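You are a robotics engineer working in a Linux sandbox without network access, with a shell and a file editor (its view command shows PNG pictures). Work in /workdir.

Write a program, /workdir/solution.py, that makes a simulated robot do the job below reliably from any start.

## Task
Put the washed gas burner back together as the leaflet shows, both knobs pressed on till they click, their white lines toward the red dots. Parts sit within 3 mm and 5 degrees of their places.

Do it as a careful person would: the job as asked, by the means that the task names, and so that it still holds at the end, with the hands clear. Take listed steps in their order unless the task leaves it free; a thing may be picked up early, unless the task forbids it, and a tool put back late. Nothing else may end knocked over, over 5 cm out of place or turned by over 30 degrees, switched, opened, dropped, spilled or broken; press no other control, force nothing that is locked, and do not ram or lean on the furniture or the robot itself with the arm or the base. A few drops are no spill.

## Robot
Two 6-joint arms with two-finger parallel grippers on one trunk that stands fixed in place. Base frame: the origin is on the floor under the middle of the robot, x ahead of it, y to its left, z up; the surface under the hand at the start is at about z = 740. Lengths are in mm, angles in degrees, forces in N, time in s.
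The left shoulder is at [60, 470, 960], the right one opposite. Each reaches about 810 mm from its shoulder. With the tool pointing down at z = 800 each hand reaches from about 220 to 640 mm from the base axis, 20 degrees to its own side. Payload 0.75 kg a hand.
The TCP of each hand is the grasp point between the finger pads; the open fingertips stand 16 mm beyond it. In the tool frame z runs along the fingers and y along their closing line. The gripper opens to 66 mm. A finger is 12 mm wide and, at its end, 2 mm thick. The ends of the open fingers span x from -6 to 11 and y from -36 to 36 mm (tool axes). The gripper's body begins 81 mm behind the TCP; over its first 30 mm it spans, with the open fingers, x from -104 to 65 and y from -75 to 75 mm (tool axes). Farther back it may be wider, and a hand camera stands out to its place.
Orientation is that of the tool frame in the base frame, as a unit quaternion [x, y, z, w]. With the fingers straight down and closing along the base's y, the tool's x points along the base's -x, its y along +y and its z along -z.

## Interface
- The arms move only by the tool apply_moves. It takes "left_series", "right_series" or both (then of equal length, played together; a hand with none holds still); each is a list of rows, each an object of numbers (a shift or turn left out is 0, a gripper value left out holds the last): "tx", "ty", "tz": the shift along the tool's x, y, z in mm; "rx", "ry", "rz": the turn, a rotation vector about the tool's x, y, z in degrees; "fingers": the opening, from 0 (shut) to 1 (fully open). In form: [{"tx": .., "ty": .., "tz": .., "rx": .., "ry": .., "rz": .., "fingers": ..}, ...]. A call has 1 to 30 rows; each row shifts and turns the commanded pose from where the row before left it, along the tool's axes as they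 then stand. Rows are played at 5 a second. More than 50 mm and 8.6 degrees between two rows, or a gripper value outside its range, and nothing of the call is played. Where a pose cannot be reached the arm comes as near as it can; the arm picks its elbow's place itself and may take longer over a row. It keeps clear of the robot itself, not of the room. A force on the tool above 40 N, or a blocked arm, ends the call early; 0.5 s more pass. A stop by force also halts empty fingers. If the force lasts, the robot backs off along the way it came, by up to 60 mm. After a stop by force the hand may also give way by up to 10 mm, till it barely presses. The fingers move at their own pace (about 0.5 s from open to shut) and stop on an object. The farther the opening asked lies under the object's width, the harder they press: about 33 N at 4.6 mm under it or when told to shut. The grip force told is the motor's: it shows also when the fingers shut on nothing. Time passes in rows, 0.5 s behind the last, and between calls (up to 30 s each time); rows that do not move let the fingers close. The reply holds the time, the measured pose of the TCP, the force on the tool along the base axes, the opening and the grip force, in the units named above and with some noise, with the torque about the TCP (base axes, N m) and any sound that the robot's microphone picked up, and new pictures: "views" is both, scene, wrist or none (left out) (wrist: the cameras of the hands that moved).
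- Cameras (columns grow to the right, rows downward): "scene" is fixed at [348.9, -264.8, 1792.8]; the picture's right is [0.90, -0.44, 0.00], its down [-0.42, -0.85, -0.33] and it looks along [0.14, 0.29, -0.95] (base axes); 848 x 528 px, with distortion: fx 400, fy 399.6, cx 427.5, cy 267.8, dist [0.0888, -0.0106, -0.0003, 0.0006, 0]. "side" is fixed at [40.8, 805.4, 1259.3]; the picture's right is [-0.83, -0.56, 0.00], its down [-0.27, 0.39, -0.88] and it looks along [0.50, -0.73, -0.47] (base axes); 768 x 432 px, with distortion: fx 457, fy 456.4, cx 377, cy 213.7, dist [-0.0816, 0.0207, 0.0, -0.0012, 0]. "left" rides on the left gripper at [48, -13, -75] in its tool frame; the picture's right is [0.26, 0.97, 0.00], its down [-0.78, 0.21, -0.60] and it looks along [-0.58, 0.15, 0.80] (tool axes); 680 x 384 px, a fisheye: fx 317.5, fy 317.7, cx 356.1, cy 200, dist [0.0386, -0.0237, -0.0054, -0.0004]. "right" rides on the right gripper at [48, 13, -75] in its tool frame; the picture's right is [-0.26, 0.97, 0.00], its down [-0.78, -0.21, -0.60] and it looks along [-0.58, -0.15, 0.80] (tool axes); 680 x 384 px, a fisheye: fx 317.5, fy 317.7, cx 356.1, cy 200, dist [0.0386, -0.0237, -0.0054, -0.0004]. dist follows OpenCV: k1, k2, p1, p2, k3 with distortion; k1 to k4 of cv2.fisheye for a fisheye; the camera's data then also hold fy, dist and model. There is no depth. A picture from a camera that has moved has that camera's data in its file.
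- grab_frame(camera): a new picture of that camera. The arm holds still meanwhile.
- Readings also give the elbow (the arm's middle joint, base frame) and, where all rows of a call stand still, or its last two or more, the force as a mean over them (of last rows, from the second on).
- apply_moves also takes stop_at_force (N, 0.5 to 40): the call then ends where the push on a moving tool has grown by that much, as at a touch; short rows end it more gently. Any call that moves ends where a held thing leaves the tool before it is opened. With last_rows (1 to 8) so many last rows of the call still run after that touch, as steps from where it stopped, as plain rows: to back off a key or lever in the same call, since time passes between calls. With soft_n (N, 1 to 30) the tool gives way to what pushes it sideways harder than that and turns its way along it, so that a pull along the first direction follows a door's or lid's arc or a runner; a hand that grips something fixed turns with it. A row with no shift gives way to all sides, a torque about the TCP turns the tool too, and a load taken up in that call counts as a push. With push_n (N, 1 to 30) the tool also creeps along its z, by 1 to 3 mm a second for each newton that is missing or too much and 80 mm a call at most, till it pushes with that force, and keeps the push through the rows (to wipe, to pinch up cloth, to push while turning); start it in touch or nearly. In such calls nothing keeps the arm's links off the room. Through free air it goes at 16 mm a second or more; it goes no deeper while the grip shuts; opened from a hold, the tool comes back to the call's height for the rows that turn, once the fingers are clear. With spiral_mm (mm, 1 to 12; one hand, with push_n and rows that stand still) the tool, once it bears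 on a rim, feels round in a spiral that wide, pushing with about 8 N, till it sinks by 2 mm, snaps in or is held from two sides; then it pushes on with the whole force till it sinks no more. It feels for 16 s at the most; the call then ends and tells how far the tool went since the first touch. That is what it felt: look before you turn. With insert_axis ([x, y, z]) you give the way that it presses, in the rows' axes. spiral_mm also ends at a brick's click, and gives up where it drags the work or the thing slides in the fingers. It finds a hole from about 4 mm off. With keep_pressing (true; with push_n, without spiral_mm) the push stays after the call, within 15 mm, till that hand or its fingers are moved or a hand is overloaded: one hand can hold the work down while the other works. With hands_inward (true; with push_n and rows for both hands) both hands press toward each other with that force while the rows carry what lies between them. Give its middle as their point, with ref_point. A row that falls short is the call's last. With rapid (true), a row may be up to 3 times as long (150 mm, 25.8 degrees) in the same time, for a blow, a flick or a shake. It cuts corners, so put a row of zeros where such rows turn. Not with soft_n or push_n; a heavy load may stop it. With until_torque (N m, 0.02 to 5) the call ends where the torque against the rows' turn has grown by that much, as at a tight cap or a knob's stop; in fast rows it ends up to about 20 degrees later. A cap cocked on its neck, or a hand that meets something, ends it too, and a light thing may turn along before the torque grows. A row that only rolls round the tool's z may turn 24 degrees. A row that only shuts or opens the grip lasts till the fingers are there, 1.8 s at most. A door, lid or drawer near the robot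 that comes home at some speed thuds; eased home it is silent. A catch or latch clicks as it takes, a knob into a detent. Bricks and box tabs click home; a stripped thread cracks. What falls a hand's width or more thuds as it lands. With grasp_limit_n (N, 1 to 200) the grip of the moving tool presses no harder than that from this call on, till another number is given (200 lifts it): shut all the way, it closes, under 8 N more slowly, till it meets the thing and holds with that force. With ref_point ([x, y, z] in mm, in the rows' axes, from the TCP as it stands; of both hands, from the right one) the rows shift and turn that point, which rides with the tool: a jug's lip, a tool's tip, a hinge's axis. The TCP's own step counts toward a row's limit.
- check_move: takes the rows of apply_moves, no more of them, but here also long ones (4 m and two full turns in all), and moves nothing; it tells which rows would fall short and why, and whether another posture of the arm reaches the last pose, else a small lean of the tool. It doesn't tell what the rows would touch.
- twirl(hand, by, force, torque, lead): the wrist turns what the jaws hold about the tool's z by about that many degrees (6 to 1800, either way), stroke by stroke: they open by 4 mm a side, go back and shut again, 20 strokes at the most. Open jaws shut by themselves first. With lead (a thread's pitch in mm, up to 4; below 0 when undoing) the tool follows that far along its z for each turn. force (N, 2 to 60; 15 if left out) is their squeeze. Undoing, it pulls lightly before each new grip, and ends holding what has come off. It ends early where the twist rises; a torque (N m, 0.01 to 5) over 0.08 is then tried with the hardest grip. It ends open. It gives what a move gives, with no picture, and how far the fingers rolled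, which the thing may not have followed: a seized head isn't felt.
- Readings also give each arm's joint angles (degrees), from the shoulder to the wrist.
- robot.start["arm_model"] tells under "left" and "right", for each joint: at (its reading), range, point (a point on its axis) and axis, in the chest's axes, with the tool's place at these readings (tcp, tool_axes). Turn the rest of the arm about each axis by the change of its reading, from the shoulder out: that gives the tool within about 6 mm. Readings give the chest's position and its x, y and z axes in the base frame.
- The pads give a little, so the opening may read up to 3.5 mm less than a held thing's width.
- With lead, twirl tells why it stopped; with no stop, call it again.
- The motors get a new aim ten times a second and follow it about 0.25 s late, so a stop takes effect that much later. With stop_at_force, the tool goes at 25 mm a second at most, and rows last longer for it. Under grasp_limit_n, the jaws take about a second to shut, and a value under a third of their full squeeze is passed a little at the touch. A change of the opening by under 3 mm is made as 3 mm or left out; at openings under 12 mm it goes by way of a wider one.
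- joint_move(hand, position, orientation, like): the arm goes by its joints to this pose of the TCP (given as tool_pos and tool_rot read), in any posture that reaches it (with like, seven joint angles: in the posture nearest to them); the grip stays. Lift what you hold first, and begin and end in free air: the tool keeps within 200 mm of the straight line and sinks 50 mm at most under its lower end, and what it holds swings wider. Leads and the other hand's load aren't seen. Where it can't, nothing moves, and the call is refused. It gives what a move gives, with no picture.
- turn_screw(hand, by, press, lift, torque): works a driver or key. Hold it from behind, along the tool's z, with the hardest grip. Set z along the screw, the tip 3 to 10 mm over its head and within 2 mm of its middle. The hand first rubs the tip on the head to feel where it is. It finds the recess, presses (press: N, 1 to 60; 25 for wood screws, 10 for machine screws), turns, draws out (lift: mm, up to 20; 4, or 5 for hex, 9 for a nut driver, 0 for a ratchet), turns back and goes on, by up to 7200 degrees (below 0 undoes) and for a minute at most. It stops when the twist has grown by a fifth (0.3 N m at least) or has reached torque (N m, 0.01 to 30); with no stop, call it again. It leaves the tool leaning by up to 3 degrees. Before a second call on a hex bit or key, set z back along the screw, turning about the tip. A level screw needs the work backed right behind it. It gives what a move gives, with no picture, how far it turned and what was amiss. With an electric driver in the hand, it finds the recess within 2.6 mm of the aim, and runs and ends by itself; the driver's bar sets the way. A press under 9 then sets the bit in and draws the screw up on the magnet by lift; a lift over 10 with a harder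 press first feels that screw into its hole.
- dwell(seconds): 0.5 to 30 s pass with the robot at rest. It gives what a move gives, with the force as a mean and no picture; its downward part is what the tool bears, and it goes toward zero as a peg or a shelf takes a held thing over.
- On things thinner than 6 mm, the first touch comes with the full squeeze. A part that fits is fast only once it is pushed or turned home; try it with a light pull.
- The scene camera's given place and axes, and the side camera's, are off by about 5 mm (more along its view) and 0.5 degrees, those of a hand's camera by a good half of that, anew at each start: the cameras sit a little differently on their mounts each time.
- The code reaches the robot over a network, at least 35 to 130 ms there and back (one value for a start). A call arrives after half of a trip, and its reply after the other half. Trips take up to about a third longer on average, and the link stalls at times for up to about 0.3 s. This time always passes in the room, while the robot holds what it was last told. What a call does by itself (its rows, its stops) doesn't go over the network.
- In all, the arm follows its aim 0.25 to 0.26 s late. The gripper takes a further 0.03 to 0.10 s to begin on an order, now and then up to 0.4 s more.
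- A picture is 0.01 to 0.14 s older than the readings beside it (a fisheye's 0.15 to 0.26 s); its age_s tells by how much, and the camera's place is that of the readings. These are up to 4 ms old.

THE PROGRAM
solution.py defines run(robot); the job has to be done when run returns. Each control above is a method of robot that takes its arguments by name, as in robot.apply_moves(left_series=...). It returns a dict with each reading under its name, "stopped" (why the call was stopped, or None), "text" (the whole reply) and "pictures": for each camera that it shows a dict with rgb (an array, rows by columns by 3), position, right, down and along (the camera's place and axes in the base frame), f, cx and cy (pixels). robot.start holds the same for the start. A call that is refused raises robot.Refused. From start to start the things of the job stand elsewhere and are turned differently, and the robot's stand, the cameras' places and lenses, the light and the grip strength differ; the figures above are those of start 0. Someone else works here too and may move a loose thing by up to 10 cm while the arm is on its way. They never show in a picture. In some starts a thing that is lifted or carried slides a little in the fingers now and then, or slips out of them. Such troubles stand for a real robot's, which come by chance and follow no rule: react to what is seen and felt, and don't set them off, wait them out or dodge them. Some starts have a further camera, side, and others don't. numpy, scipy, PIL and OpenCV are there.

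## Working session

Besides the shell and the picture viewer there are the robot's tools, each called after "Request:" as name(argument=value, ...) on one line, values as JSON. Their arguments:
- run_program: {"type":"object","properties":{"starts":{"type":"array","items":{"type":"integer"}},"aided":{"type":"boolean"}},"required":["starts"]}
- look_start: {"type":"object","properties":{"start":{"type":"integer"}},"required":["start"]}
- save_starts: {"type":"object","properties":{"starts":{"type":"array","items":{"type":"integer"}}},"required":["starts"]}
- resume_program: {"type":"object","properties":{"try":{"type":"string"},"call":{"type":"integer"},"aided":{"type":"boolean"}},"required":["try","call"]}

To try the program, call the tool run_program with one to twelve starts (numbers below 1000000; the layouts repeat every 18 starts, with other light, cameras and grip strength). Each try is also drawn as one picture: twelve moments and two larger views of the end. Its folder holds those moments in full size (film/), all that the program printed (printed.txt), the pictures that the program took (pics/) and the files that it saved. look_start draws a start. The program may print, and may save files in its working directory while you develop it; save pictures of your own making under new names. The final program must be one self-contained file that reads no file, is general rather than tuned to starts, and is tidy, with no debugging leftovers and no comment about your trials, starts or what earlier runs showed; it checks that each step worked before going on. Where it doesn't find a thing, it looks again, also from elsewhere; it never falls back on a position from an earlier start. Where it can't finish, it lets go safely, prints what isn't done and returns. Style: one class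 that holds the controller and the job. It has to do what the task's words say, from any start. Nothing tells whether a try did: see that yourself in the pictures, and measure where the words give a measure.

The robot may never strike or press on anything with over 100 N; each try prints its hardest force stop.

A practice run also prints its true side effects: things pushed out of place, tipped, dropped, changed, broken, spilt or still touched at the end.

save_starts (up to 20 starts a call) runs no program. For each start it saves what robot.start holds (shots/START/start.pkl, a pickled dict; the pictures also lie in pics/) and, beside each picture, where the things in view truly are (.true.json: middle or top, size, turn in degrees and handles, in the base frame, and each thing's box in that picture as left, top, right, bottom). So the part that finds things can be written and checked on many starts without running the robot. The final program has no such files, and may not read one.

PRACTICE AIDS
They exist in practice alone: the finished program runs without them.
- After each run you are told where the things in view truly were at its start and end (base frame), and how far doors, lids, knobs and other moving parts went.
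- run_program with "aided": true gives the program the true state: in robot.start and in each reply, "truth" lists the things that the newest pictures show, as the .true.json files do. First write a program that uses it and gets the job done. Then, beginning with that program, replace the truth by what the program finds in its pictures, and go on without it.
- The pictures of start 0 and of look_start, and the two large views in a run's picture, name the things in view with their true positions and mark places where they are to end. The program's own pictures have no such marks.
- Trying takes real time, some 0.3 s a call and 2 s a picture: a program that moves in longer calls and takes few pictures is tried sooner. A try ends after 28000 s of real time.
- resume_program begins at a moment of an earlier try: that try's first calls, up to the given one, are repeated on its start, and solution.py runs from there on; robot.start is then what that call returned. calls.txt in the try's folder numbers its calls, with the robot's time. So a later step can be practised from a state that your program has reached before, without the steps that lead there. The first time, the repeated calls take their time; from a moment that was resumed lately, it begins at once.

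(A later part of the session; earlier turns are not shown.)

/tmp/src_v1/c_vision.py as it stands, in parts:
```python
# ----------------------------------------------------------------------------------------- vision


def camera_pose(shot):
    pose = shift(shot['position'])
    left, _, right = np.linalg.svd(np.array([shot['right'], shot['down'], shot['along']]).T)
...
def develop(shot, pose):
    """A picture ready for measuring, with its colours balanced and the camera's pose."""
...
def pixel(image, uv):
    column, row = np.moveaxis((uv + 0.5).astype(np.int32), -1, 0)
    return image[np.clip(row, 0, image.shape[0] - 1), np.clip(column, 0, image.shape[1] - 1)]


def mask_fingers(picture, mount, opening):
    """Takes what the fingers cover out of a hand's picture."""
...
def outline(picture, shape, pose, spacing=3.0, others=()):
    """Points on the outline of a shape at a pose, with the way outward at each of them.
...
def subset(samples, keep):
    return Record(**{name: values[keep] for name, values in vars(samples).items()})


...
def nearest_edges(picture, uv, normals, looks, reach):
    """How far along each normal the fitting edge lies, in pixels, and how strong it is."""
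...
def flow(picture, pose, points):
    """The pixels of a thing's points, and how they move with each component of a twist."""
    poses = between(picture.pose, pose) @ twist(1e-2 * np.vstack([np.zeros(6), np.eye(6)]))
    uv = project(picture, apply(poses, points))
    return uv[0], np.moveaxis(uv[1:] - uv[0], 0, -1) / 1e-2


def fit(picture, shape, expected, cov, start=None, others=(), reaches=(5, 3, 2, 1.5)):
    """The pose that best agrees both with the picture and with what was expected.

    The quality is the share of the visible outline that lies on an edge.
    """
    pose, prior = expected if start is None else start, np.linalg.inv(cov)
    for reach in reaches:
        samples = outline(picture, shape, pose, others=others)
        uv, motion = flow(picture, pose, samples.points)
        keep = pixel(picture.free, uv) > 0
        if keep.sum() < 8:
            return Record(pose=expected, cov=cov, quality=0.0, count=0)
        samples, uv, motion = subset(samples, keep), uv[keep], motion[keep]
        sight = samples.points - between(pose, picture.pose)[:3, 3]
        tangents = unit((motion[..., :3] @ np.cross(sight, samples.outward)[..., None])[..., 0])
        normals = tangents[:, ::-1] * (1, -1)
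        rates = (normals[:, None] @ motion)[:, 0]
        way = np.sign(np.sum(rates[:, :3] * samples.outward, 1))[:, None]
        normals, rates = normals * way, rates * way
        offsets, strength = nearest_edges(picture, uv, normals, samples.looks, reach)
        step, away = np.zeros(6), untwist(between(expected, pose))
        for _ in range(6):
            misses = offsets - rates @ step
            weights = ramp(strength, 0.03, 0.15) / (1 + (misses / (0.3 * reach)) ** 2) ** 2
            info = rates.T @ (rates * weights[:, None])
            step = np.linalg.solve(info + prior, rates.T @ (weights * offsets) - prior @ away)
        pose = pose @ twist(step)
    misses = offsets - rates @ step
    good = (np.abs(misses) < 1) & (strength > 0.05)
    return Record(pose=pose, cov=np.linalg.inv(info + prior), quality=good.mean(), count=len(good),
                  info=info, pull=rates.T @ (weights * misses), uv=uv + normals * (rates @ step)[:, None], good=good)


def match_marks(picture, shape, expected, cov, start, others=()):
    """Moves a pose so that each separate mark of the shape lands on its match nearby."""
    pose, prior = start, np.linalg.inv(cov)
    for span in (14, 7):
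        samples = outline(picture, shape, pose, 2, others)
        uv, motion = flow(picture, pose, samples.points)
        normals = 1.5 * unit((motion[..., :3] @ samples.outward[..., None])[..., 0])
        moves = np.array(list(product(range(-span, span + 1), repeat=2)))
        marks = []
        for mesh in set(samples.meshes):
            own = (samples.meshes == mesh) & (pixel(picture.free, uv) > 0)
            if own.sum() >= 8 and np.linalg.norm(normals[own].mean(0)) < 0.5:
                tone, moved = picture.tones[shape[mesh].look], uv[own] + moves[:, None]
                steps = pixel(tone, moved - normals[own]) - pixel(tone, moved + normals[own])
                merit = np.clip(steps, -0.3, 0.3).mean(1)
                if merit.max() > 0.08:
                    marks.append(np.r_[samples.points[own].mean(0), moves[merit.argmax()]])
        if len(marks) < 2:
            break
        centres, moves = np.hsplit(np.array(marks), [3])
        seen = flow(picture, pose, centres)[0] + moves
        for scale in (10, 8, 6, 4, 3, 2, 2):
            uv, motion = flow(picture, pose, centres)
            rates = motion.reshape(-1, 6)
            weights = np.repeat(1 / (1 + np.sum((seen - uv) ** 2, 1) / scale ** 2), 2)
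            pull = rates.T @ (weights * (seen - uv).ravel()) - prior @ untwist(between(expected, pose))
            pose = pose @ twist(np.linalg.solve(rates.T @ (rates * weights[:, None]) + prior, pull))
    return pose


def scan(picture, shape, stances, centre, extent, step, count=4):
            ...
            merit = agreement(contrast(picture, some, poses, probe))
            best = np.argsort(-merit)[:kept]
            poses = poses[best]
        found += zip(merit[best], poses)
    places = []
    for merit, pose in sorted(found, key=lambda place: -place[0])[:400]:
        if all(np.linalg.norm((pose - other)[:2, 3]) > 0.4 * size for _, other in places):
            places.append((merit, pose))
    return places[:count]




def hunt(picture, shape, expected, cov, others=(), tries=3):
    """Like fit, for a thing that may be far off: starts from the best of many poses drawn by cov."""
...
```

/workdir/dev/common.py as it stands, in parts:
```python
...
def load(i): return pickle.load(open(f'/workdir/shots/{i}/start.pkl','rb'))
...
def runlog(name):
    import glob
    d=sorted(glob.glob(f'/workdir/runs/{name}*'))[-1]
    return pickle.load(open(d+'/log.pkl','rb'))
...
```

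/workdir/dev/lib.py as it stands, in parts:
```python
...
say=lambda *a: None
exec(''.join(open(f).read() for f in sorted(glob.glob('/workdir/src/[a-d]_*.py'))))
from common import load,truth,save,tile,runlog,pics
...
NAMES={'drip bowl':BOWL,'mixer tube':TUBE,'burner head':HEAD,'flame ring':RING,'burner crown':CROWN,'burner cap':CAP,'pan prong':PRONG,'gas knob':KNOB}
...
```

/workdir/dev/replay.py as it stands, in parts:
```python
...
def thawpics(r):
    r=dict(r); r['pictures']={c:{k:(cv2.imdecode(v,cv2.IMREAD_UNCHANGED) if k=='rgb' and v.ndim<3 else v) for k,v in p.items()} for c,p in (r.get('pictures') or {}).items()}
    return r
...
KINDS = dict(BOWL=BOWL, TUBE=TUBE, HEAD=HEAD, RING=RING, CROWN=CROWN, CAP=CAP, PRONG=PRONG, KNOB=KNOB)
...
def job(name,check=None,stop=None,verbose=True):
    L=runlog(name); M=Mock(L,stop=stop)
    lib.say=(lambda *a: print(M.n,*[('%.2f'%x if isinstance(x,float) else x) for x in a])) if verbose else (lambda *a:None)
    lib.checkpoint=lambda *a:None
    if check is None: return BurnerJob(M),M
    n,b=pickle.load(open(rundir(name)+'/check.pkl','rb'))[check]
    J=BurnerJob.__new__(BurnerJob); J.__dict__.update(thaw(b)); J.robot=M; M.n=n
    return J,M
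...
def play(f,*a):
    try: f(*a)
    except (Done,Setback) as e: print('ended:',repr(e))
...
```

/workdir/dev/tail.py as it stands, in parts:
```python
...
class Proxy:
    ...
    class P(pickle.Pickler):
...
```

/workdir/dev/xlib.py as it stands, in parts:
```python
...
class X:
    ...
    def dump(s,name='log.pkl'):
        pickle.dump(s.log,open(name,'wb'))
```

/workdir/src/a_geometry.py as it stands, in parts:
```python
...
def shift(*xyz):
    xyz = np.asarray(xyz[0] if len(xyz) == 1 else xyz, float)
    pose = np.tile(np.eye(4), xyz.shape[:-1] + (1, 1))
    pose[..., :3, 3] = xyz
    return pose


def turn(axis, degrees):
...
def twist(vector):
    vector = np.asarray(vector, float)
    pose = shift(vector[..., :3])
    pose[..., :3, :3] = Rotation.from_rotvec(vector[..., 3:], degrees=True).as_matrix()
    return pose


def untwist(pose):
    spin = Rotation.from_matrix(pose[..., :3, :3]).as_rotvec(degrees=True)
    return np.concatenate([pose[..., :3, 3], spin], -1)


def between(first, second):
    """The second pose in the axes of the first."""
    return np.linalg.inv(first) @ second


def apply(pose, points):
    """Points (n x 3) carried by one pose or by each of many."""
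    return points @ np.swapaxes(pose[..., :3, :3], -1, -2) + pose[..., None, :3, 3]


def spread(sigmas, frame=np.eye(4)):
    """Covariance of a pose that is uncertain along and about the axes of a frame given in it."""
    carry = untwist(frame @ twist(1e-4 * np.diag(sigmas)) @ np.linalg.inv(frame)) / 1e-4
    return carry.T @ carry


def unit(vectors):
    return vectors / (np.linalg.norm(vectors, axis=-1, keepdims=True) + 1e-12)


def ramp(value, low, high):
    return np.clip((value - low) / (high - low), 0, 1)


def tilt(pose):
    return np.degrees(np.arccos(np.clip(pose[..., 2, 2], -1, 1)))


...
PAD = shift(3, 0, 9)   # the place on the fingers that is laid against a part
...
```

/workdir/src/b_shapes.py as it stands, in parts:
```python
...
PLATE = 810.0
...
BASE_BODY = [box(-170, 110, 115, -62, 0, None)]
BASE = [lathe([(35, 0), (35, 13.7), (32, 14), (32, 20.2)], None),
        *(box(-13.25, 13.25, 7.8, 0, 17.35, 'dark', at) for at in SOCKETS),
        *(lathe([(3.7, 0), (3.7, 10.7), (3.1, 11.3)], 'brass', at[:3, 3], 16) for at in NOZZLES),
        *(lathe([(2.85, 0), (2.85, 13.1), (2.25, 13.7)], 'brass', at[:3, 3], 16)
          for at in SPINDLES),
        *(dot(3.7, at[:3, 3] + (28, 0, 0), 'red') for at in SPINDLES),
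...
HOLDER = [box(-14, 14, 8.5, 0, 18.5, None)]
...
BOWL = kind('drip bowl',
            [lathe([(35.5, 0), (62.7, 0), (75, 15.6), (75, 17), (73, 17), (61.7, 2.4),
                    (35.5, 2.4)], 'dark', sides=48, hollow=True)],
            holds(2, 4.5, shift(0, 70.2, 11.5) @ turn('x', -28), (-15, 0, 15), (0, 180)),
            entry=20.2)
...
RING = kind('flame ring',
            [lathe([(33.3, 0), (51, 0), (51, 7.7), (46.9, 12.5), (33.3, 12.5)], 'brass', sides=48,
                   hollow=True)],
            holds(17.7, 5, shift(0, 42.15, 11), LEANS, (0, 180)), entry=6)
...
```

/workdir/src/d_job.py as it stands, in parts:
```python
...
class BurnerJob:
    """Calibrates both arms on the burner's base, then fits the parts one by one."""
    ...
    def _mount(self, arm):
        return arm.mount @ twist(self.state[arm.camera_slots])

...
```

```bash
cd /workdir; cp -r src src_v5; cp dev/lib.py dev/lib_v5.py; python - <<'E'
import re
p='/workdir/src/c_vision.py'; s=open(p).read()
old=s[s.index("def fit(picture"):s.index("def match_marks")]
new='''def fit(picture, shape, expected, cov, start=None, others=(), reaches=(5, 3, 2, 1.5)):
    """The pose that best agrees both with the picture and with what was expected.

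    Blur may swell or shrink the whole outline, so that counts for nothing. The quality is the
    share of the visible outline that lies on an edge.
    """
    pose, prior = expected if start is None else start, np.linalg.inv(cov)
    for reach in reaches:
        samples = outline(picture, shape, pose, others=others)
        uv, motion = flow(picture, pose, samples.points)
        keep = pixel(picture.free, uv) > 0
        if keep.sum() < 8:
            return Record(pose=expected, cov=cov, quality=0.0, count=0)
        samples, uv, motion = subset(samples, keep), uv[keep], motion[keep]
        sight = samples.points - between(pose, picture.pose)[:3, 3]
        tangents = unit((motion[..., :3] @ np.cross(sight, samples.outward)[..., None])[..., 0])
        normals = tangents[:, ::-1] * (1, -1)
        rates = (normals[:, None] @ motion)[:, 0]
        way = np.sign(np.sum(rates[:, :3] * samples.outward, 1))[:, None]
        normals, rates = normals * way, rates * way
        offsets, strength = nearest_edges(picture, uv, normals, samples.looks, reach)
        misses, away = offsets, untwist(between(expected, pose))
        for _ in range(6):
            weights = ramp(strength, 0.03, 0.15) / (1 + (misses / (0.3 * reach)) ** 2) ** 2
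            swell = weights / (weights.sum() + BLUR ** -2)
            weighted = (rates - swell @ rates) * weights[:, None]
            info = weighted.T @ rates
            step = np.linalg.solve(info + prior, weighted.T @ offsets - prior @ away)
            misses = offsets - rates @ step
            swelling = swell @ misses  #D
            misses -= swell @ misses
        pose = pose @ twist(step)
    good = (np.abs(misses) < 1) & (strength > 0.05)
    return Record(pose=pose, cov=np.linalg.inv(info + prior), quality=good.mean(), count=len(good),
                  uv=uv + normals * (rates @ step)[:, None], good=good, swelling=swelling,  #D
                  info=info, pull=rates.T @ (weights * misses))


'''
s=s.replace(old,new).replace('''# ----------------------------------------------------------------------------------------- vision

''','''# ----------------------------------------------------------------------------------------- vision

BLUR = 0.4   # pixels by which all edges of a thing may seem to lie too far in or out

''').replace("    return places[:count]\n\n\n\n\n","    return places[:count]\n\n\n")
open(p,'w').write(s)
E
sed -i 's#/workdir/src/#/workdir/src_v5/#' dev/lib_v5.py
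cat > dev/harvest.py <<'E'
# replays run 015 with the old code and keeps each in-hand fit's inputs with the truth
import sys, lib_v5; sys.modules['lib']=lib_v5
from replay import *
import lib
out=[]
for st in (0,2,5,7,9,12):
    run='015_start%d'%st
    J,M=job(run,'prepared',verbose=False)
    old=BurnerJob._measure_held; oldm=BurnerJob._measure
    def rec(self,part,picture,held):
        tr=[t for t in M.L[M.n][2].get('truth',[]) if NAMES.get(t['name']) is part.kind]
        t=min(tr,key=lambda t:np.linalg.norm(np.array(t['centre'])-part.pose[:3,3])) if tr else None
        base=[t for t in M.L[0][2]['truth'] if t['name']=='boiling ring'][0]
        out.append(dict(st=st,n=M.n,kind=[n for n,k in KINDS.items() if k is part.kind][0],pose=part.pose.copy(),grip=part.grip.copy() if held else None,cov=part.cov,held=held,
          cam=picture.pose.copy(),mount=self._mount(picture.arm),opening=picture.arm.opening,hand=picture.arm.name,truth=t,base=self.base,tbase=base,
          screens=[([n for n,k in KINDS.items() if k is p.kind][0],p.pose.copy()) for p in self.parts if p is not part],holders=list(self.holders),trays=list(self.trays),grasp=getattr(part,'grasp',None)))
    def mh(self,arm,picture):
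        rec(self,arm.held,picture,True); return old(self,arm,picture)
    def mm(self,part,picture):
        rec(self,part,picture,False); return oldm(self,part,picture)
    BurnerJob._measure_held=mh; BurnerJob._measure=mm
    play(J.assemble)
    BurnerJob._measure_held=old; BurnerJob._measure=oldm
    print(st,M.n,len(M.L),len(out),flush=True)
pickle.dump(out,open('/workdir/dev/harvest.pkl','wb'))
E
cd dev; time python harvest.py
```

```text
ended: Setback('the right arm was stopped (stopped in row 5 (right hand): the held thing left the tool; the commanded pose is now the measured one)')
0 335 336 47
ended: Setback('the fingers do not get round the pan prong')
2 450 451 107
ended: Setback('the drip bowl is not where it was seen')
5 55 56 109
ended: Setback('the right arm was stopped (out of reach)')
7 194 195 133
ended: Setback('the fingers do not get round the mixer tube')
9 117 118 145
ended: Setback('the fingers did not close on the pan prong')
12 400 401 202
real	1m6.064s
user	1m10.942s
sys	0m0.954s
```

```bash
cd /workdir; cat > dev/t_held.py <<'E'
from replay import *
H=pickle.load(open('/workdir/dev/harvest.pkl','rb'))
logs={}
def picture(h):
    L=logs.setdefault(h['st'],None) or runlog('015_start%d'%h['st']); logs[h['st']]=L
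    shot=thawpics(L[h['n']][2])['pictures'][h['hand']]
    p=develop(shot,h['cam']); mask_fingers(p,h['mount'],h['opening']); return p
def screens(h):
    return [(KINDS[k].shape[:1],T) for k,T in h['screens']]+[(BASE_BODY+BASE[:5],h['base'])]+[(HOLDER,a) for a in h['holders']]
def verts(k): return np.vstack([m.points for m in k.shape])
def err(h,T):
    k=KINDS[h['kind']]; t=h['truth']; P=apply(T,verts(k))
    tb=shift(*h['tbase']['centre'][:2],PLATE)@turn('z',h['tbase']['yaw']+90)@shift(19,0,0)
    fix=tb@np.linalg.inv(h['base'])
    c=apply(fix@T,((k.low+k.high)/2)[None])[0]
    return np.r_[c-t['centre'],P[:,2].min()-t['foot_top_z'][0],tilt(T)-t['tilt']]
E
dev/x <<'E'
from t_held import *
for h in H:
    if not h['held'] or h['truth'] is None: continue
    k=KINDS[h['kind']]; p=picture(h); sway=6 if k in (BOWL,RING) else 1.5
    fr=np.linalg.inv(h['grip'])@PAD
    wide=spread([2.5,0.8,2.5,sway,6,sway],fr); tight=spread([1,0.7,1,sway/2,1.5,sway/2],fr)
    lib.BLUR=1e-3; a=hunt(p,k.shape,h['pose'],wide,screens(h))
    lib.BLUR=0.4; b=hunt(p,k.shape,h['pose'],wide,screens(h)); c=fit(p,k.shape,h['pose'],tight,None,screens(h))
    d=untwist(between(h['pose'],c.pose)); m=np.sqrt(d@np.linalg.solve(tight,d))
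    f=lambda v:' '.join('%4.1f'%x for x in v)
    print(h['st'],h['n'],h['kind'][:3],'t%d'%h['truth']['tilt'],'|exp',f(err(h,h['pose'])),'|old',f(err(h,a.pose)),'|new',f(err(h,b.pose)),'|tight',f(err(h,c.pose)),'| %.2f %.2f sw %.2f m %.1f'%(b.quality,c.quality,getattr(c,'swelling',0),m))
E
```

```text
0 58 BOW t1 |exp  5.7  0.0 -2.5 -2.6 -0.3 |old  1.8 -0.6 -1.4 -1.1 -0.7 |new  1.7 -0.5 -1.1 -0.7 -0.7 |tight  1.8 -0.7 -1.3 -1.1 -0.6 | 0.99 1.00 sw -0.26 m 1.3
0 60 BOW t1 |exp  1.9 -0.6 -0.1  0.2 -0.6 |old  1.6 -0.5 -0.0  0.4 -0.8 |new  1.5 -0.5  0.0  0.4 -0.7 |tight  1.6 -0.6 -0.0  0.3 -0.7 | 0.99 0.99 sw -0.21 m 0.2
0 89 TUB t1 |exp  0.8  0.5 -0.6  0.5 -0.5 |old  0.6  0.6 -0.9  0.1  0.1 |new  0.6  0.6 -0.9  0.2 -0.2 |tight  0.7  0.7 -0.8  0.3 -0.6 | 1.00 1.00 sw -0.03 m 0.4
0 92 TUB t2 |exp -0.9  0.9  1.8  2.9 -1.1 |old -0.7  0.8  0.9  2.0 -1.8 |new -0.7  0.8  0.8  1.9 -1.1 |tight -1.0  0.9  1.1  2.2 -1.3 | 0.87 0.85 sw -0.15 m 0.7
0 116 TUB t2 |exp -1.2  1.8 -0.1 -0.0 -1.3 |old  0.9  0.3 -3.6 -3.9  2.4 |new  0.8  0.4 -3.5 -3.8  2.2 |tight -1.2  0.7 -0.2 -0.2 -1.1 | 0.66 0.66 sw 0.10 m 1.6
0 118 TUB t8 |exp -1.8 -0.3  4.4  6.4 -6.4 |old -1.9  1.2  3.3  5.2 -5.6 |new -1.9  1.2  3.3  5.2 -5.4 |tight -2.0  1.3  3.5  5.4 -6.1 | 0.91 0.90 sw -0.02 m 2.1
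0 143 HEA t0 |exp  0.3  0.4 -2.6 -2.2  0.3 |old -0.1  0.2 -2.9 -2.4  0.3 |new -0.1  0.2 -2.9 -2.4  0.2 |tight -0.1  0.2 -2.9 -2.4  0.2 | 0.99 0.99 sw 0.04 m 0.5
0 146 HEA t0 |exp  0.2 -0.3 -1.9 -1.4  0.3 |old  0.1 -0.0 -1.3 -1.1  0.9 |new  0.1 -0.0 -1.3 -1.2  0.8 |tight  0.2  0.1 -1.4 -1.1  0.6 | 0.98 0.98 sw 0.08 m 0.6
0 185 RIN t1 |exp  3.2  0.8  0.4  0.5 -0.2 |old  3.1 -0.8  0.5  1.1 -0.7 |new  3.0 -0.7  0.5  1.3 -0.9 |tight  3.0 -0.7  0.5  1.2 -0.8 | 0.93 0.94 sw -0.22 m 1.0
0 188 RIN t2 |exp  0.7  0.6  0.6  2.6 -1.0 |old  0.6  0.5  0.8  2.1 -0.2 |new  0.6  0.5  0.8  2.1 -0.2 |tight  0.6  0.5  0.9  2.1 -0.2 | 0.84 0.84 sw -0.03 m 1.6
0 212 CRO t0 |exp  3.0 -0.6 -0.8 -0.8  0.1 |old  3.2 -1.0 -0.7 -0.8  0.4 |new  3.1 -1.0 -0.7 -0.7  0.4 |tight  3.1 -0.9 -0.6 -0.7  0.3 | 0.84 0.84 sw -0.07 m 0.6
0 215 CRO t1 |exp  0.4  1.0  0.9  0.6  0.1 |old  0.3  0.8  0.4  0.2 -0.0 |new  0.2  0.7  0.5  0.2 -0.0 |tight  0.3  0.7  0.4  0.2 -0.1 | 0.83 0.83 sw 0.02 m 0.6
0 246 CAP t1 |exp  3.1 -1.7 -1.1 -1.1 -0.5 |old  5.8 -2.7 -0.4 -0.5 -0.3 |new  5.6 -2.6 -0.4 -0.5 -0.4 |tight  3.7 -2.1 -1.1 -1.2  0.3 | 0.79 0.76 sw 0.25 m 1.0
0 249 CAP t1 |exp -2.1 -1.5  1.6  1.5 -0.2 |old -2.2 -1.2  1.5  1.4 -0.4 |new -2.2 -1.1  1.4  1.4 -0.5 |tight -2.2 -1.2  1.5  1.4 -0.4 | 0.74 0.71 sw -0.01 m 0.5
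0 271 PRO t3 |exp  1.5  0.4  0.4  2.6 -0.5 |old  3.3  0.2  0.3  2.5 -0.5 |new  3.5  0.2  0.5  2.6 -0.5 |tight  3.1  0.3  0.1  2.4 -0.3 | 0.89 0.81 sw -0.09 m 1.8
0 273 PRO t1 |exp  1.1  1.2  0.0  0.7 -0.3 |old  2.9  2.1  1.3  1.3  3.8 |new  2.6  1.9  1.2  1.2  3.6 |tight  1.2  1.3 -0.1  0.6 -0.2 | 0.86 0.81 sw 0.24 m 0.6
0 298 PRO t3 |exp  2.3 -1.3  0.6  2.6 -0.8 |old  1.8 -1.8  1.5  3.1 -2.6 |new  1.7 -1.9  1.3  2.8 -2.3 |tight  1.9 -0.9  0.7  2.6 -1.4 | 0.92 0.87 sw 0.18 m 1.2
0 300 PRO t2 |exp -1.0 -0.8  2.2  3.5 -0.8 |old -1.3 -0.9  2.1  2.9 -0.1 |new -1.4 -0.9  2.2  3.0 -0.0 |tight -1.2 -0.9  2.0  2.9 -0.2 | 0.86 0.85 sw 0.03 m 0.8
2 59 BOW t2 |exp -0.5 -3.0 -1.1  0.6 -0.6 |old  1.4 -0.5  0.3  1.5 -0.0 |new  1.5 -0.6  0.2  1.6 -0.3 |tight  1.6 -0.8  0.0  1.5 -0.3 | 1.00 0.99 sw -0.41 m 1.1
2 61 BOW t0 |exp  0.6 -0.5  0.6  0.6  0.3 |old  0.8 -0.5  0.5  0.4  0.4 |new  0.8 -0.5  0.4  0.4  0.2 |tight  0.8 -0.5  0.4  0.4  0.2 | 0.98 0.97 sw -0.26 m 0.3
2 92 TUB t1 |exp  1.6 -0.2  1.3  1.1 -0.5 |old  1.4  0.2  1.6  1.3 -0.2 |new  1.4  0.2  1.7  1.4 -0.2 |tight  1.5  0.1  1.6  1.3 -0.5 | 0.90 0.90 sw 0.07 m 0.5
2 94 TUB t1 |exp -0.4  0.6  0.5  0.3 -0.7 |old -0.8  0.9  0.5  0.0  0.9 |new -0.8  0.9  0.5  0.0  1.1 |tight -0.5  0.7  0.3  0.0 -0.4 | 0.84 0.81 sw 0.02 m 0.3
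2 118 TUB t0 |exp  2.0 -1.4  0.7  0.4  0.6 |old  1.7 -0.4  1.0  0.8  0.5 |new  1.7 -0.4  1.1  0.8  0.5 |tight  1.8 -0.7  0.8  0.6  0.5 | 0.86 0.86 sw 0.11 m 0.6
2 120 TUB t2 |exp -0.1  0.1 -0.0  0.6 -0.7 |old -0.5  0.7  0.3  0.9 -0.5 |new -0.6  0.8  0.3  0.9 -0.5 |tight -0.4  0.5  0.2  0.8 -0.6 | 0.97 0.95 sw 0.10 m 0.6
2 144 HEA t0 |exp  0.4 -1.0  0.1  0.1  0.6 |old  0.6 -0.9  0.1  0.2  0.4 |new  0.6 -0.9  0.1  0.2  0.5 |tight  0.6 -1.0  0.1  0.2  0.5 | 0.61 0.62 sw 0.06 m 0.4
2 147 HEA t3 |exp -0.1  0.7  5.4  7.5 -2.7 |old -1.2 -0.6  2.5  1.8  2.6 |new -1.0 -0.6  2.5  1.7  2.6 |tight -0.2  0.1  5.7  7.7 -2.5 | 0.39 0.14 sw 0.02 m 0.9
2 183 RIN t0 |exp -0.5  1.2 -0.8 -0.5  0.3 |old -1.0  1.2 -0.8 -0.4  0.2 |new -0.9  1.0 -0.6 -0.2  0.2 |tight -0.9  1.1 -0.7 -0.3  0.2 | 0.96 0.95 sw -0.14 m 0.8
2 186 RIN t1 |exp  0.3 -0.1 -0.6  0.8  0.3 |old  0.5 -0.1 -0.6  0.9  0.2 |new  0.3 -0.0 -0.4  1.1  0.2 |tight  0.3 -0.0 -0.4  1.1  0.2 | 0.87 0.86 sw -0.21 m 0.3
2 198 RIN t7 |exp -0.9 -0.6 -4.9  2.0 -6.2 |old -0.2  0.2 -0.7  0.4  0.4 |new -0.4  0.2 -0.5  0.5  0.4 |tight -0.4 -0.7 -5.1  2.1 -6.6 | 0.92 0.22 sw -0.07 m 0.6
2 226 CRO t1 |exp -2.1  0.5 -0.3 -0.6 -0.5 |old -1.9  0.5 -0.3 -0.6 -0.4 |new -1.9  0.5 -0.3 -0.6 -0.4 |tight -1.9  0.5 -0.3 -0.6 -0.5 | 0.99 0.99 sw 0.00 m 0.3
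2 228 CRO t1 |exp  0.7  0.1 -0.6  0.2 -0.8 |old  0.5 -0.0 -0.5  0.2 -0.5 |new  0.5 -0.1 -0.5  0.2 -0.5 |tight  0.6 -0.0 -0.5  0.2 -0.6 | 1.00 1.00 sw 0.05 m 0.3
2 257 CAP t1 |exp -2.5  0.5 -0.4 -0.7  0.2 |old -2.6  0.6 -0.6 -1.0  0.5 |new -2.7  0.6 -0.6 -1.0  0.4 |tight -2.7  0.6 -0.5 -0.9  0.4 | 0.99 0.98 sw 0.05 m 0.8
2 259 CAP t2 |exp -0.0 -0.9 -0.8 -0.0 -1.5 |old  0.0 -0.7 -1.0 -0.2 -1.7 |new  0.0 -0.7 -1.0 -0.2 -1.7 |tight -0.1 -0.8 -0.9 -0.0 -1.6 | 0.76 0.77 sw -0.00 m 0.3
2 286 PRO t2 |exp -1.1 -0.0 -0.2  1.7  0.2 |old -1.4  0.2  0.9  2.7 -0.4 |new -1.3  0.2  0.6  2.4 -0.3 |tight -1.3  0.2  0.4  2.3 -0.1 | 0.78 0.78 sw 0.16 m 1.3
2 290 PRO t1 |exp -0.2  0.1  1.1  1.6 -0.7 |old  0.2  0.7  2.1  2.3  0.4 |new -0.4  0.6  1.9  1.8 -0.2 |tight -0.4  0.4  2.0  2.0 -0.4 | 0.82 0.87 sw -0.29 m 1.5
2 322 PRO t2 |exp -2.1  0.8  0.9  2.5 -0.9 |old -2.4 -1.7  1.7  2.8 -1.4 |new -2.4 -1.5  1.9  3.1 -1.6 |tight -2.0 -0.2  0.6  2.2 -0.9 | 1.00 0.87 sw 0.29 m 1.1
2 324 PRO t3 |exp -1.8 -0.8  1.3  2.6 -2.9 |old -1.8 -0.9  1.6  2.8 -2.6 |new -1.7 -1.2  1.0  2.5 -2.6 |tight -1.8 -0.9  1.5  2.7 -2.6 | 0.80 0.76 sw 0.04 m 0.4
2 354 PRO t3 |exp -0.2 -0.6 -0.1  1.9 -0.7 |old  0.4 -0.4  1.7  3.8 -0.2 |new  0.1 -0.3  1.3  3.4 -0.2 |tight -0.0 -0.1  0.7  2.5 -1.2 | 0.92 0.89 sw 0.38 m 0.9
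2 357 PRO t59 |exp -6.5 -4.9  6.4 33.6 -1.8 |old -3.5 -3.2  3.3 30.9 -1.8 |new -3.9 -3.5  4.0 31.8 -1.5 |tight -5.3 -4.2  6.4 34.0 -1.2 | 0.99 0.56 sw -0.40 m 1.5
2 372 PRO t58 |exp -2.0 -2.8  2.0 29.5 -0.7 |old -2.6 -2.4  3.1 31.3  0.5 |new -2.6 -2.4  3.1 31.4  0.5 |tight -2.1 -2.3  2.5 30.6  0.3 | 0.51 0.50 sw 0.23 m 2.5
2 375 PRO t105 |exp -0.0  2.4 -0.4  0.8  0.4 |old  0.1  1.8 -0.5  1.0  0.3 |new -0.0  1.9 -0.4  1.1  0.3 |tight  0.0  2.0 -0.4  1.0  0.3 | 0.60 0.61 sw -0.07 m 0.6
2 387 PRO t107 |exp  2.2  1.3  2.7  4.9 -1.4 |old  0.7  2.2  1.7  3.8 -1.2 |new  0.6  2.1  1.7  3.8 -1.2 |tight  1.6  1.3  2.3  4.6 -1.6 | 0.96 1.00 sw -0.14 m 1.1
2 389 PRO t115 |exp  1.9  1.5 -0.7  1.6 -0.3 |old  2.0  1.5 -0.7  1.8 -0.6 |new  1.9  1.4 -0.6  1.8 -0.5 |tight  1.9  1.5 -0.8  1.6 -0.3 | 1.00 1.00 sw -0.03 m 0.2
2 401 PRO t115 |exp  2.9  2.9  1.3  2.7 -0.3 |old  1.3  1.5  1.8  2.8  0.1 |new  0.7  0.4  1.4  2.6 -0.0 |tight  1.8  2.5  2.0  2.9  0.3 | 0.82 0.75 sw -0.39 m 1.5
2 404 PRO t1 |exp  0.0 -0.2  4.7  4.9 -0.2 |old  0.1 -0.4  0.4  0.3  0.5 |new  0.2 -0.4  0.4  0.3  0.5 |tight  0.2 -0.3  4.8  4.8  0.1 | 0.90 0.71 sw -0.07 m 0.5
2 413 PRO t7 |exp  0.4 -1.1 -0.5 -0.2 -4.9 |old  0.2 -0.8 -0.1  0.2 -1.0 |new  0.2 -0.8 -0.1  0.2 -0.9 |tight  1.0 -1.3  0.1 -0.2 -5.8 | 0.89 0.53 sw -0.23 m 2.1
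7 53 BOW t1 |exp  4.7 -2.1 -2.1 -0.9 -0.5 |old  0.3 -0.3 -0.7 -0.2  0.1 |new  0.2  0.0 -0.1  0.5 -0.0 |tight  0.2 -0.2 -0.4  0.1  0.1 | 0.99 1.00 sw -0.27 m 1.8
7 55 BOW t0 |exp  0.9 -0.5  0.7  0.1  0.2 |old  0.7 -0.2  1.0  0.2  0.4 |new  0.7 -0.2  1.1  0.4  0.3 |tight  0.7 -0.2  1.0  0.3  0.3 | 0.97 0.96 sw -0.24 m 0.5
7 82 TUB t1 |exp -1.5 -0.2  0.0  0.2 -0.7 |old  0.2 -0.3 -0.6 -0.5 -0.1 |new  0.2 -0.3 -0.5 -0.4 -0.1 |tight -0.4 -0.4  0.2  0.3 -0.2 | 0.93 0.91 sw -0.08 m 1.3
7 84 TUB t1 |exp  0.7  0.6  0.3  0.4 -0.7 |old  0.6  0.7  0.5  0.6 -0.6 |new  0.6  0.7  0.5  0.6 -0.5 |tight  0.7  0.7  0.4  0.5 -0.6 | 0.82 0.82 sw 0.05 m 0.2
7 108 TUB t1 |exp -0.2 -0.5 -0.4  0.7 -0.5 |old -0.3 -0.6 -0.0  1.0  0.3 |new -0.2 -0.5 -0.1  0.9  0.3 |tight -0.1 -0.5 -0.4  0.7 -0.4 | 0.83 0.82 sw 0.01 m 0.3
7 110 TUB t1 |exp  0.0  0.7  0.7  0.8 -0.3 |old -0.3  0.9  1.4  1.5 -0.6 |new -0.2  0.8  1.2  1.3 -0.7 |tight -0.0  0.6  0.8  0.9 -0.3 | 0.83 0.79 sw 0.07 m 0.2
7 135 HEA t0 |exp  1.3  0.9 -0.5 -1.1  0.3 |old  0.6  0.9 -0.3 -0.9  0.4 |new  0.7  1.0 -0.5 -1.1  0.4 |tight  0.7  1.0 -0.5 -1.1  0.4 | 0.96 0.96 sw 0.31 m 0.7
7 137 HEA t1 |exp  0.6  0.5 -0.4 -0.3 -0.1 |old  0.4  0.6 -0.4 -0.3 -0.1 |new  0.5  0.6 -0.5 -0.4  0.0 |tight  0.5  0.6 -0.4 -0.3 -0.0 | 0.95 0.95 sw 0.13 m 0.4
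7 179 RIN t5 |exp -2.1  0.8  1.0  5.2 -4.2 |old  0.0  0.3 -0.2  0.9 -0.7 |new  0.1  0.3 -0.2  0.9 -0.7 |tight -0.0  0.3 -0.0  1.1 -0.8 | 0.92 0.56 sw 0.19 m 3.1
7 181 RIN t1 |exp  0.2  0.2 -0.2  0.8  0.1 |old  0.2  0.0 -0.1  0.8  0.1 |new  0.3  0.1 -0.2  0.8  0.1 |tight  0.3  0.1 -0.2  0.8  0.1 | 0.77 0.76 sw 0.15 m 0.2
9 58 BOW t1 |exp  5.3 -2.3 -0.3  0.2  0.1 |old  1.7 -0.4  1.3  2.1 -0.2 |new  1.8 -0.3  1.5  2.3 -0.3 |tight  1.8 -0.5  1.3  2.0 -0.2 | 0.95 0.96 sw -0.24 m 1.6
9 60 BOW t1 |exp  0.9 -0.4  0.5  0.8 -0.7 |old  0.9 -0.5  0.2  0.6 -0.8 |new  0.7 -0.4  0.5  0.9 -0.8 |tight  0.7 -0.4  0.4  0.9 -0.8 | 0.94 0.95 sw -0.24 m 0.1
9 87 TUB t0 |exp  1.2 -1.3  0.6  0.7  0.3 |old  1.1  1.8 -1.0 -1.2  2.4 |new  1.1  1.5 -0.9 -1.1  3.0 |tight  1.4 -0.7  0.8  0.9  0.4 | 0.73 0.92 sw -0.14 m 0.6
9 90 TUB t2 |exp  1.2 -1.1 -0.5 -0.4 -1.3 |old -0.5  0.2  1.0  1.1 -2.0 |new -0.4  0.1  0.9  1.0 -1.8 |tight  0.9 -0.8  0.3  0.3 -1.1 | 0.97 0.83 sw 0.32 m 0.9
12 53 BOW t1 |exp  8.4 -2.6 -0.3  0.8 -0.6 |old  3.4 -0.2  1.7  2.8 -0.6 |new  3.3 -0.1  1.8  3.0 -0.6 |tight  6.6 -3.3  0.5  1.1 -0.2 | 0.97 0.48 sw 0.05 m 1.7
12 55 BOW t1 |exp  1.1 -0.8  1.2  1.6 -0.8 |old  0.9 -0.8  1.1  1.3 -0.7 |new  1.0 -0.6  1.3  1.7 -0.8 |tight  1.0 -0.6  1.3  1.6 -0.8 | 0.93 0.93 sw -0.21 m 0.3
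12 82 TUB t1 |exp  2.9  2.1 -0.3 -0.4 -0.4 |old  3.3  1.5  0.3  0.0  1.0 |new  3.3  1.5  0.4  0.1  0.8 |tight  3.1  1.7  0.6  0.5 -0.5 | 0.95 0.87 sw 0.12 m 1.1
12 84 TUB t2 |exp  0.5  0.2 -0.5  0.4 -0.9 |old  0.3  0.3 -0.3  0.6 -1.2 |new  0.3  0.3 -0.3  0.6 -1.2 |tight  0.5  0.2 -0.4  0.4 -0.9 | 0.84 0.84 sw 0.02 m 0.2
12 109 TUB t0 |exp  3.0 -1.4  0.8  0.7  0.4 |old  3.2 -1.4  1.6  1.2  3.4 |new  3.2 -1.4  1.6  1.2  3.3 |tight  3.1 -1.4  1.7  1.5  0.8 | 1.00 0.96 sw 0.16 m 0.9
12 111 TUB t3 |exp  0.8  0.3  0.4  0.2 -1.9 |old  0.7  0.6  0.5  0.4 -2.4 |new  0.7  0.6  0.5  0.4 -2.4 |tight  0.7  0.4  0.4  0.2 -2.2 | 0.97 0.97 sw -0.01 m 0.4
12 135 HEA t0 |exp  2.6  0.9  3.4  2.6  0.3 |old  2.7  1.0 -0.3 -1.1  0.4 |new  2.8  1.0 -0.5 -1.2  0.2 |tight  2.7  1.1 -0.2 -0.9  0.1 | 0.93 0.91 sw 0.20 m 4.3
12 137 HEA t1 |exp  0.8 -0.5 -1.6 -0.7 -0.0 |old  0.5 -0.4 -1.4 -0.6  0.1 |new  0.5 -0.4 -1.4 -0.6  0.0 |tight  0.5 -0.4 -1.4 -0.6  0.0 | 0.70 0.70 sw 0.06 m 0.4
12 178 RIN t1 |exp -1.4  1.9 -1.7 -2.0  0.1 |old -1.5  1.6 -1.8 -1.8 -0.2 |new -1.6  1.6 -1.7 -1.8 -0.2 |tight -1.6  1.6 -1.7 -1.8 -0.2 | 0.93 0.93 sw -0.12 m 0.6
12 181 RIN t1 |exp -0.1  0.6 -0.6  0.1  0.1 |old -0.1  0.6 -0.6  0.1  0.1 |new -0.2  0.5 -0.4  0.3  0.1 |tight -0.2  0.5 -0.5  0.3  0.1 | 0.92 0.91 sw -0.19 m 0.3
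12 194 RIN t2 |exp -0.1  0.6 -1.7  0.7 -1.7 |old -0.2  0.5 -0.8  0.2 -0.1 |new -0.2  0.5 -0.7  0.3 -0.1 |tight -0.2  0.5 -0.7  0.3 -0.1 | 0.93 0.93 sw -0.10 m 0.9
12 226 CRO t0 |exp -0.1 -1.4 -0.6 -0.6  0.0 |old -0.0 -0.8 -0.1 -0.2  0.2 |new -0.0 -0.8 -0.1 -0.2  0.2 |tight  0.1 -1.0 -0.1 -0.3  0.2 | 0.92 0.90 sw 0.13 m 0.7
12 229 CRO t1 |exp  1.0  1.8  1.3  2.0 -0.4 |old  0.7  1.9 -0.9 -0.5  0.5 |new  0.6  1.9 -0.9 -0.4  0.5 |tight  0.3  1.6 -0.3  0.5 -0.7 | 0.83 0.71 sw 0.04 m 1.9
12 253 CAP t1 |exp -2.2  1.9 -0.6 -0.9 -0.6 |old -1.5  3.1 -0.0 -0.3 -0.3 |new -1.6  2.9 -0.1 -0.4 -0.3 |tight -1.7  2.3 -0.4 -0.7 -0.1 | 0.72 0.72 sw 0.18 m 1.0
12 256 CAP t2 |exp -1.2 -2.2  0.4  1.1 -1.1 |old -1.2 -2.0  0.2  1.0 -1.4 |new -1.2 -2.0  0.2  1.0 -1.5 |tight -1.3 -2.1  0.3  1.1 -1.4 | 0.80 0.80 sw -0.01 m 0.4
12 278 PRO t2 |exp -2.2  0.1  0.3  2.1 -0.2 |old -0.8  0.2  0.1  1.9  0.4 |new -0.6  0.2  0.1  1.9  0.5 |tight -0.8  0.2 -0.0  1.8  0.4 | 0.91 0.91 sw 0.06 m 1.7
12 280 PRO t0 |exp  0.9  0.7  0.2  0.5  0.4 |old  1.0  0.8  0.4  0.6  1.1 |new  1.1  0.8  0.4  0.5  1.1 |tight  1.1  0.8  0.3  0.5  0.8 | 0.92 0.91 sw 0.08 m 0.3
12 309 PRO t4 |exp -0.7 -0.6  0.8  2.8 -0.6 |old -1.4 -1.1  2.1  4.1 -1.0 |new -1.2 -0.4  1.3  3.3 -0.7 |tight -1.1 -0.4  1.2  3.2 -0.8 | 0.84 0.85 sw 0.26 m 0.7
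12 311 PRO t4 |exp -1.0 -0.1  7.7  8.5 -3.0 |old -0.9 -0.6  2.3  3.7 -2.6 |new -0.9 -0.6  2.4  3.8 -2.6 |tight -1.3 -0.2  7.6  8.5 -2.9 | 0.82 0.50 sw 0.17 m 1.0
12 341 PRO t4 |exp -1.8 -0.2 -0.1  1.8 -1.3 |old -1.0  0.4  1.7  3.7 -1.0 |new -1.1  0.1  0.9  2.9 -1.0 |tight -1.2 -0.2  0.2  2.2 -1.1 | 1.00 1.00 sw 0.38 m 0.8
12 344 PRO t59 |exp -5.6 -2.2  4.8 33.8 -0.9 |old -2.3 -2.9 -0.1 28.4 -2.4 |new -4.1 -3.0  0.0 27.5 -3.5 |tight -5.1 -1.9  4.9 33.7 -1.3 | 1.00 0.83 sw -0.28 m 1.6
12 357 PRO t60 |exp -2.0 -0.5  1.0 28.6 -3.4 |old -2.1 -1.5 -0.9 26.3 -4.3 |new -2.1 -1.4 -0.7 26.5 -4.4 |tight -2.4 -0.4  0.6 28.7 -2.5 | 0.56 0.53 sw 0.19 m 2.2
12 359 PRO t6 |exp  3.1 -3.8  1.9  2.1 -4.6 |old  3.4 -3.7  1.3  1.8 -2.8 |new  3.5 -3.7  1.3  1.7 -2.7 |tight  3.2 -3.9  2.0  2.3 -5.2 | 0.73 0.61 sw -0.07 m 0.5
12 390 PRO t4 |exp -2.0 -1.4  0.5  3.8  0.1 |old -1.6 -0.9  1.4  4.2 -1.8 |new -1.4 -0.6  1.0  3.8 -1.7 |tight -1.7 -1.2  0.6  4.0  0.3 | 0.85 0.76 sw -0.07 m 1.7
12 393 PRO t7 |exp -15.1 11.1  2.7 10.9 21.8 |old -4.2 14.9  6.7  9.7 20.9 |new -5.2 14.8  6.4 10.1 20.6 |tight -15.2 11.5  2.9 11.0 21.7 | 0.20 0.10 sw 0.07 m 0.9
```

```bash
cd /workdir; dev/n 014 | grep -v settled | tail -90; dev/n 013 | grep -v settled | tail -45
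```

```text
 368 590 measure knob 0.73 109 [374.39 443.31 743.21] 130.70 [ 1.94 -1.04 -0.36]
 368 590 LEG knob left 208 0 True 2.61 0.00
 370 594 measure knob 0.73 128 [375.13 443.57 743. ] 130.93 [ 0.75 0.27 -0.21]
 381 608 closed 28.40 30.50
 383 610 held 0.76 [ 0.22 0.39 -0.86 -0.06 0.06 -0.08]
 386 619 held 0.40 [-0.09 0.09 -0.36 -0.01 0.02 0.03]
 386 619 base left 0.89 112 [-0.14 -0.59 0.24 -0.04 -0.02 -0.04]
 388 621 down [ 1.72 -2.16 21.19] stalled 2.86 [2.0, -1.5, 2.8]
 389 622 down [ 1.7 -1.6 19.3] stalled 0.00 [1.7, -0.9, 3.4]
 390 623 down [ 1.08 -0.49 17.26] stalled 0.00 [2.2, -2.1, 5.2]
 391 624 down [ 0.98 -0.39 17.07] stalled 2.80 [0.8, -0.8, 5.1]
 392 624 down [ 0.3 -0.18 16.26] stalled 4.99 [6.0, -8.6, 12.9]
 393 625 down [-0.26 0.64 8.59] stalled 0.00 [-4.8, 7.9, 1.7]
 394 626 down [-0.42 0.43 6.66] stalled 0.00 [-2.4, 3.4, 2.8]
 395 627 down [-0.34 0.33 6.12] stalled 2.46 [4.5, -4.3, 9.4]
 396 628 down [ 0.02 -0.06 5.92] stalled 5.27 [2.4, -4.9, 11.7]
 397 628 down [ 0.13 -0.19 5.78] stalled 8.12 [5.0, -6.0, 15.9]
 398 629 down [ 0.26 -0.25 5.67] stalled 11.01 [1.1, -1.1, 17.4]
 398 629 before [ 0.27 -0.25 5.67 0.28 0.13 0.14]
 399 646 !! ['the left tool went since the first touch: [0.5, -0.5, 0.0]']
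 399 646 press 10 [-17.7, 22.2, 12.1] [([406.0, 17.0, 823.0], -91.0, 3, [810.0, 836.0]), ([457.0, 425.0, 756.0], -88.0, 0, [744.0, 768.0])]
 399 646 after [ 0.16 -0.13 5.93 1.94 1.32 1.31]
 400 648 press 15 [-6.4, 9.3, 15.9] [([406.0, 17.0, 823.0], -92.0, 3, [810.0, 836.0]), ([457.0, 425.0, 756.0], -88.0, 0, [744.0, 768.0])]
 400 648 after [ 0.02 -0.41 5.43 1.87 1.25 0.67]
 401 651 !! ['heard: snap']
 401 651 press 22 [-9.1, 11.5, 24.9] [([406.0, 17.0, 822.0], -92.0, 1, [810.0, 834.0]), ([457.0, 425.0, 756.0], -88.0, 0, [744.0, 768.0])]
 401 651 after [-0.78 -3.5 -0.37 1.43 1.03 0.36]
 402 654 press 30 [-10.2, 14.0, 32.1] [([406.0, 17.0, 822.0], -92.0, 1, [810.0, 834.0]), ([457.0, 425.0, 756.0], -88.0, 0, [744.0, 768.0])]
 402 654 after [-0.55 -3.86 -0.55 1.29 0.92 0.66]
 403 655 pull [-0.62 -3.79 -0.55 1.21 0.86 0.66] [-7.4, 10.3, 25.9]
 404 656 pull [-0.68 -3.72 -0.43 1.23 0.87 0.66] [-10.2, 14.5, 22.2]
 405 657 pull [-0.73 -3.68 -0.44 1.25 0.89 0.66] [-12.7, 17.9, 16.8]
 406 658 pull [-0.82 -3.69 -0.44 1.26 0.9 0.65] [-10.2, 12.7, 13.0]
 407 658 pull [-0.96 -3.54 -0.34 1.31 0.94 0.65] [-12.3, 16.0, 6.6]
 408 660 pull [-1.01 -3.57 -0.24 1.53 1.11 0.65] [-13.9, 17.8, 3.1]
 409 660 pull [-1. -3.48 -0.25 1.54 1.12 0.65] [-7.0, 9.1, 1.2]
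 410 662 pull [-1.21 -3.36 -0.2 1.59 1.17 0.54] [-10.0, 13.0, -5.1]
 411 664 press 4 [-8.6, 10.9, 4.1] [([406.0, 17.0, 822.0], -92.0, 0, [810.0, 834.0]), ([457.0, 425.0, 756.0], -88.0, 0, [744.0, 768.0])]
 415 668 measure knob 0.77 146 [405.09 12.85 809.47] -2.11 [ 1.36 3.55 -0.13]
 415 668 Traceback (most recent call last):
 CHECK[name] = (PROXY.n, freeze(d)); say('checkpoint', name)
 ~~~~~~^^^
 ~~~~~~~~~^^^
AttributeError: Can't get local object 'main.<locals>.held'

 368 590 measure knob 0.72 109 [374.38 443.29 743.24] 131.00 [ 1.94 -1.05 -0.33]
 368 590 LEG knob left 208 0 True 2.60 0.00
 370 594 measure knob 0.73 128 [374.96 443.79 742.95] 131.15 [ 0.58 0.49 -0.28]
 375 601 closed 28.40 30.50
 377 603 held 0.83 114 [-0.06 -0.78 -3.19 2.92 -1.75 -0.01]
 380 612 held 0.79 108 [-0.36 -5.51 -2.3 -9.73 1.09 -0.04]
 380 612 base left 0.97 108 [-0.46 -0.42 0.01 -0.04 0.02 -0.04]
 382 615 down [ 0.65 -1.37 20.65] stalled 2.74 [1.6, -2.3, 2.5]
 383 616 down [-0.14 0.25 13.61] stalled 0.00 [0.2, 0.0, 0.6]
 384 617 down [-0.25 -0.01 10.98] stalled 0.00 [4.8, -6.0, 1.8]
 385 617 down [ 0.13 -0.21 9.83] stalled 1.85 [-0.3, 1.3, 1.5]
 386 618 down [ 0.3 -0.41 9.19] stalled 4.22 [6.2, -8.5, 9.2]
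 387 619 down [ 0.44 -0.46 9.22] stalled 7.25 [-0.4, 0.6, 8.4]
 388 620 down [ 0.61 -0.66 9.13] stalled 10.16 [4.2, -6.5, 15.2]
 388 620 before [ 0.63 -0.64 9.13 -0.15 -0.24 -0.07]
 389 632 !! ['the left tool went since the first touch: [-0.8, -3.3, -12.9]', 'stopped in row 3 (left hand): it sank and bears again, or is held from two sides; the comma
 389 632 press stopped in row 3 (left hand): it sank and bears again, or is held from two sides; the commanded pose is now the measured one [-6.0, 7.5, 1.6]
 389 632 after [ 0.08 -4.15 -3.7 -0.59 -0.58 -0.61]
 390 634 press None [-2.4, 5.4, 20.5]
 390 634 after [ 0.36 -4.67 -4.49 -1.06 -1.06 -0.58]
 391 637 press None [-7.2, 10.1, 29.2]
 391 637 after [ 0.55 -4.86 -4.7 -1.39 -1.37 -0.47]
 392 637 held 0.81 96 [ 0.8 3.28 2.96 3.63 -2.17 -0.16]
 394 639 !! ['stops so far: 1, the hardest at 40 N', 'stopped in row 1 (left hand): the force on the tool passed its limit at 40 N (the readings are from after the stop);
 394 639 Traceback (most recent call last):
<run_path>.Setback: the left arm was stopped (stopped in row 1 (left hand): the force on the tool passed its limit at 40 N (the readings are from after the stop); the com
```

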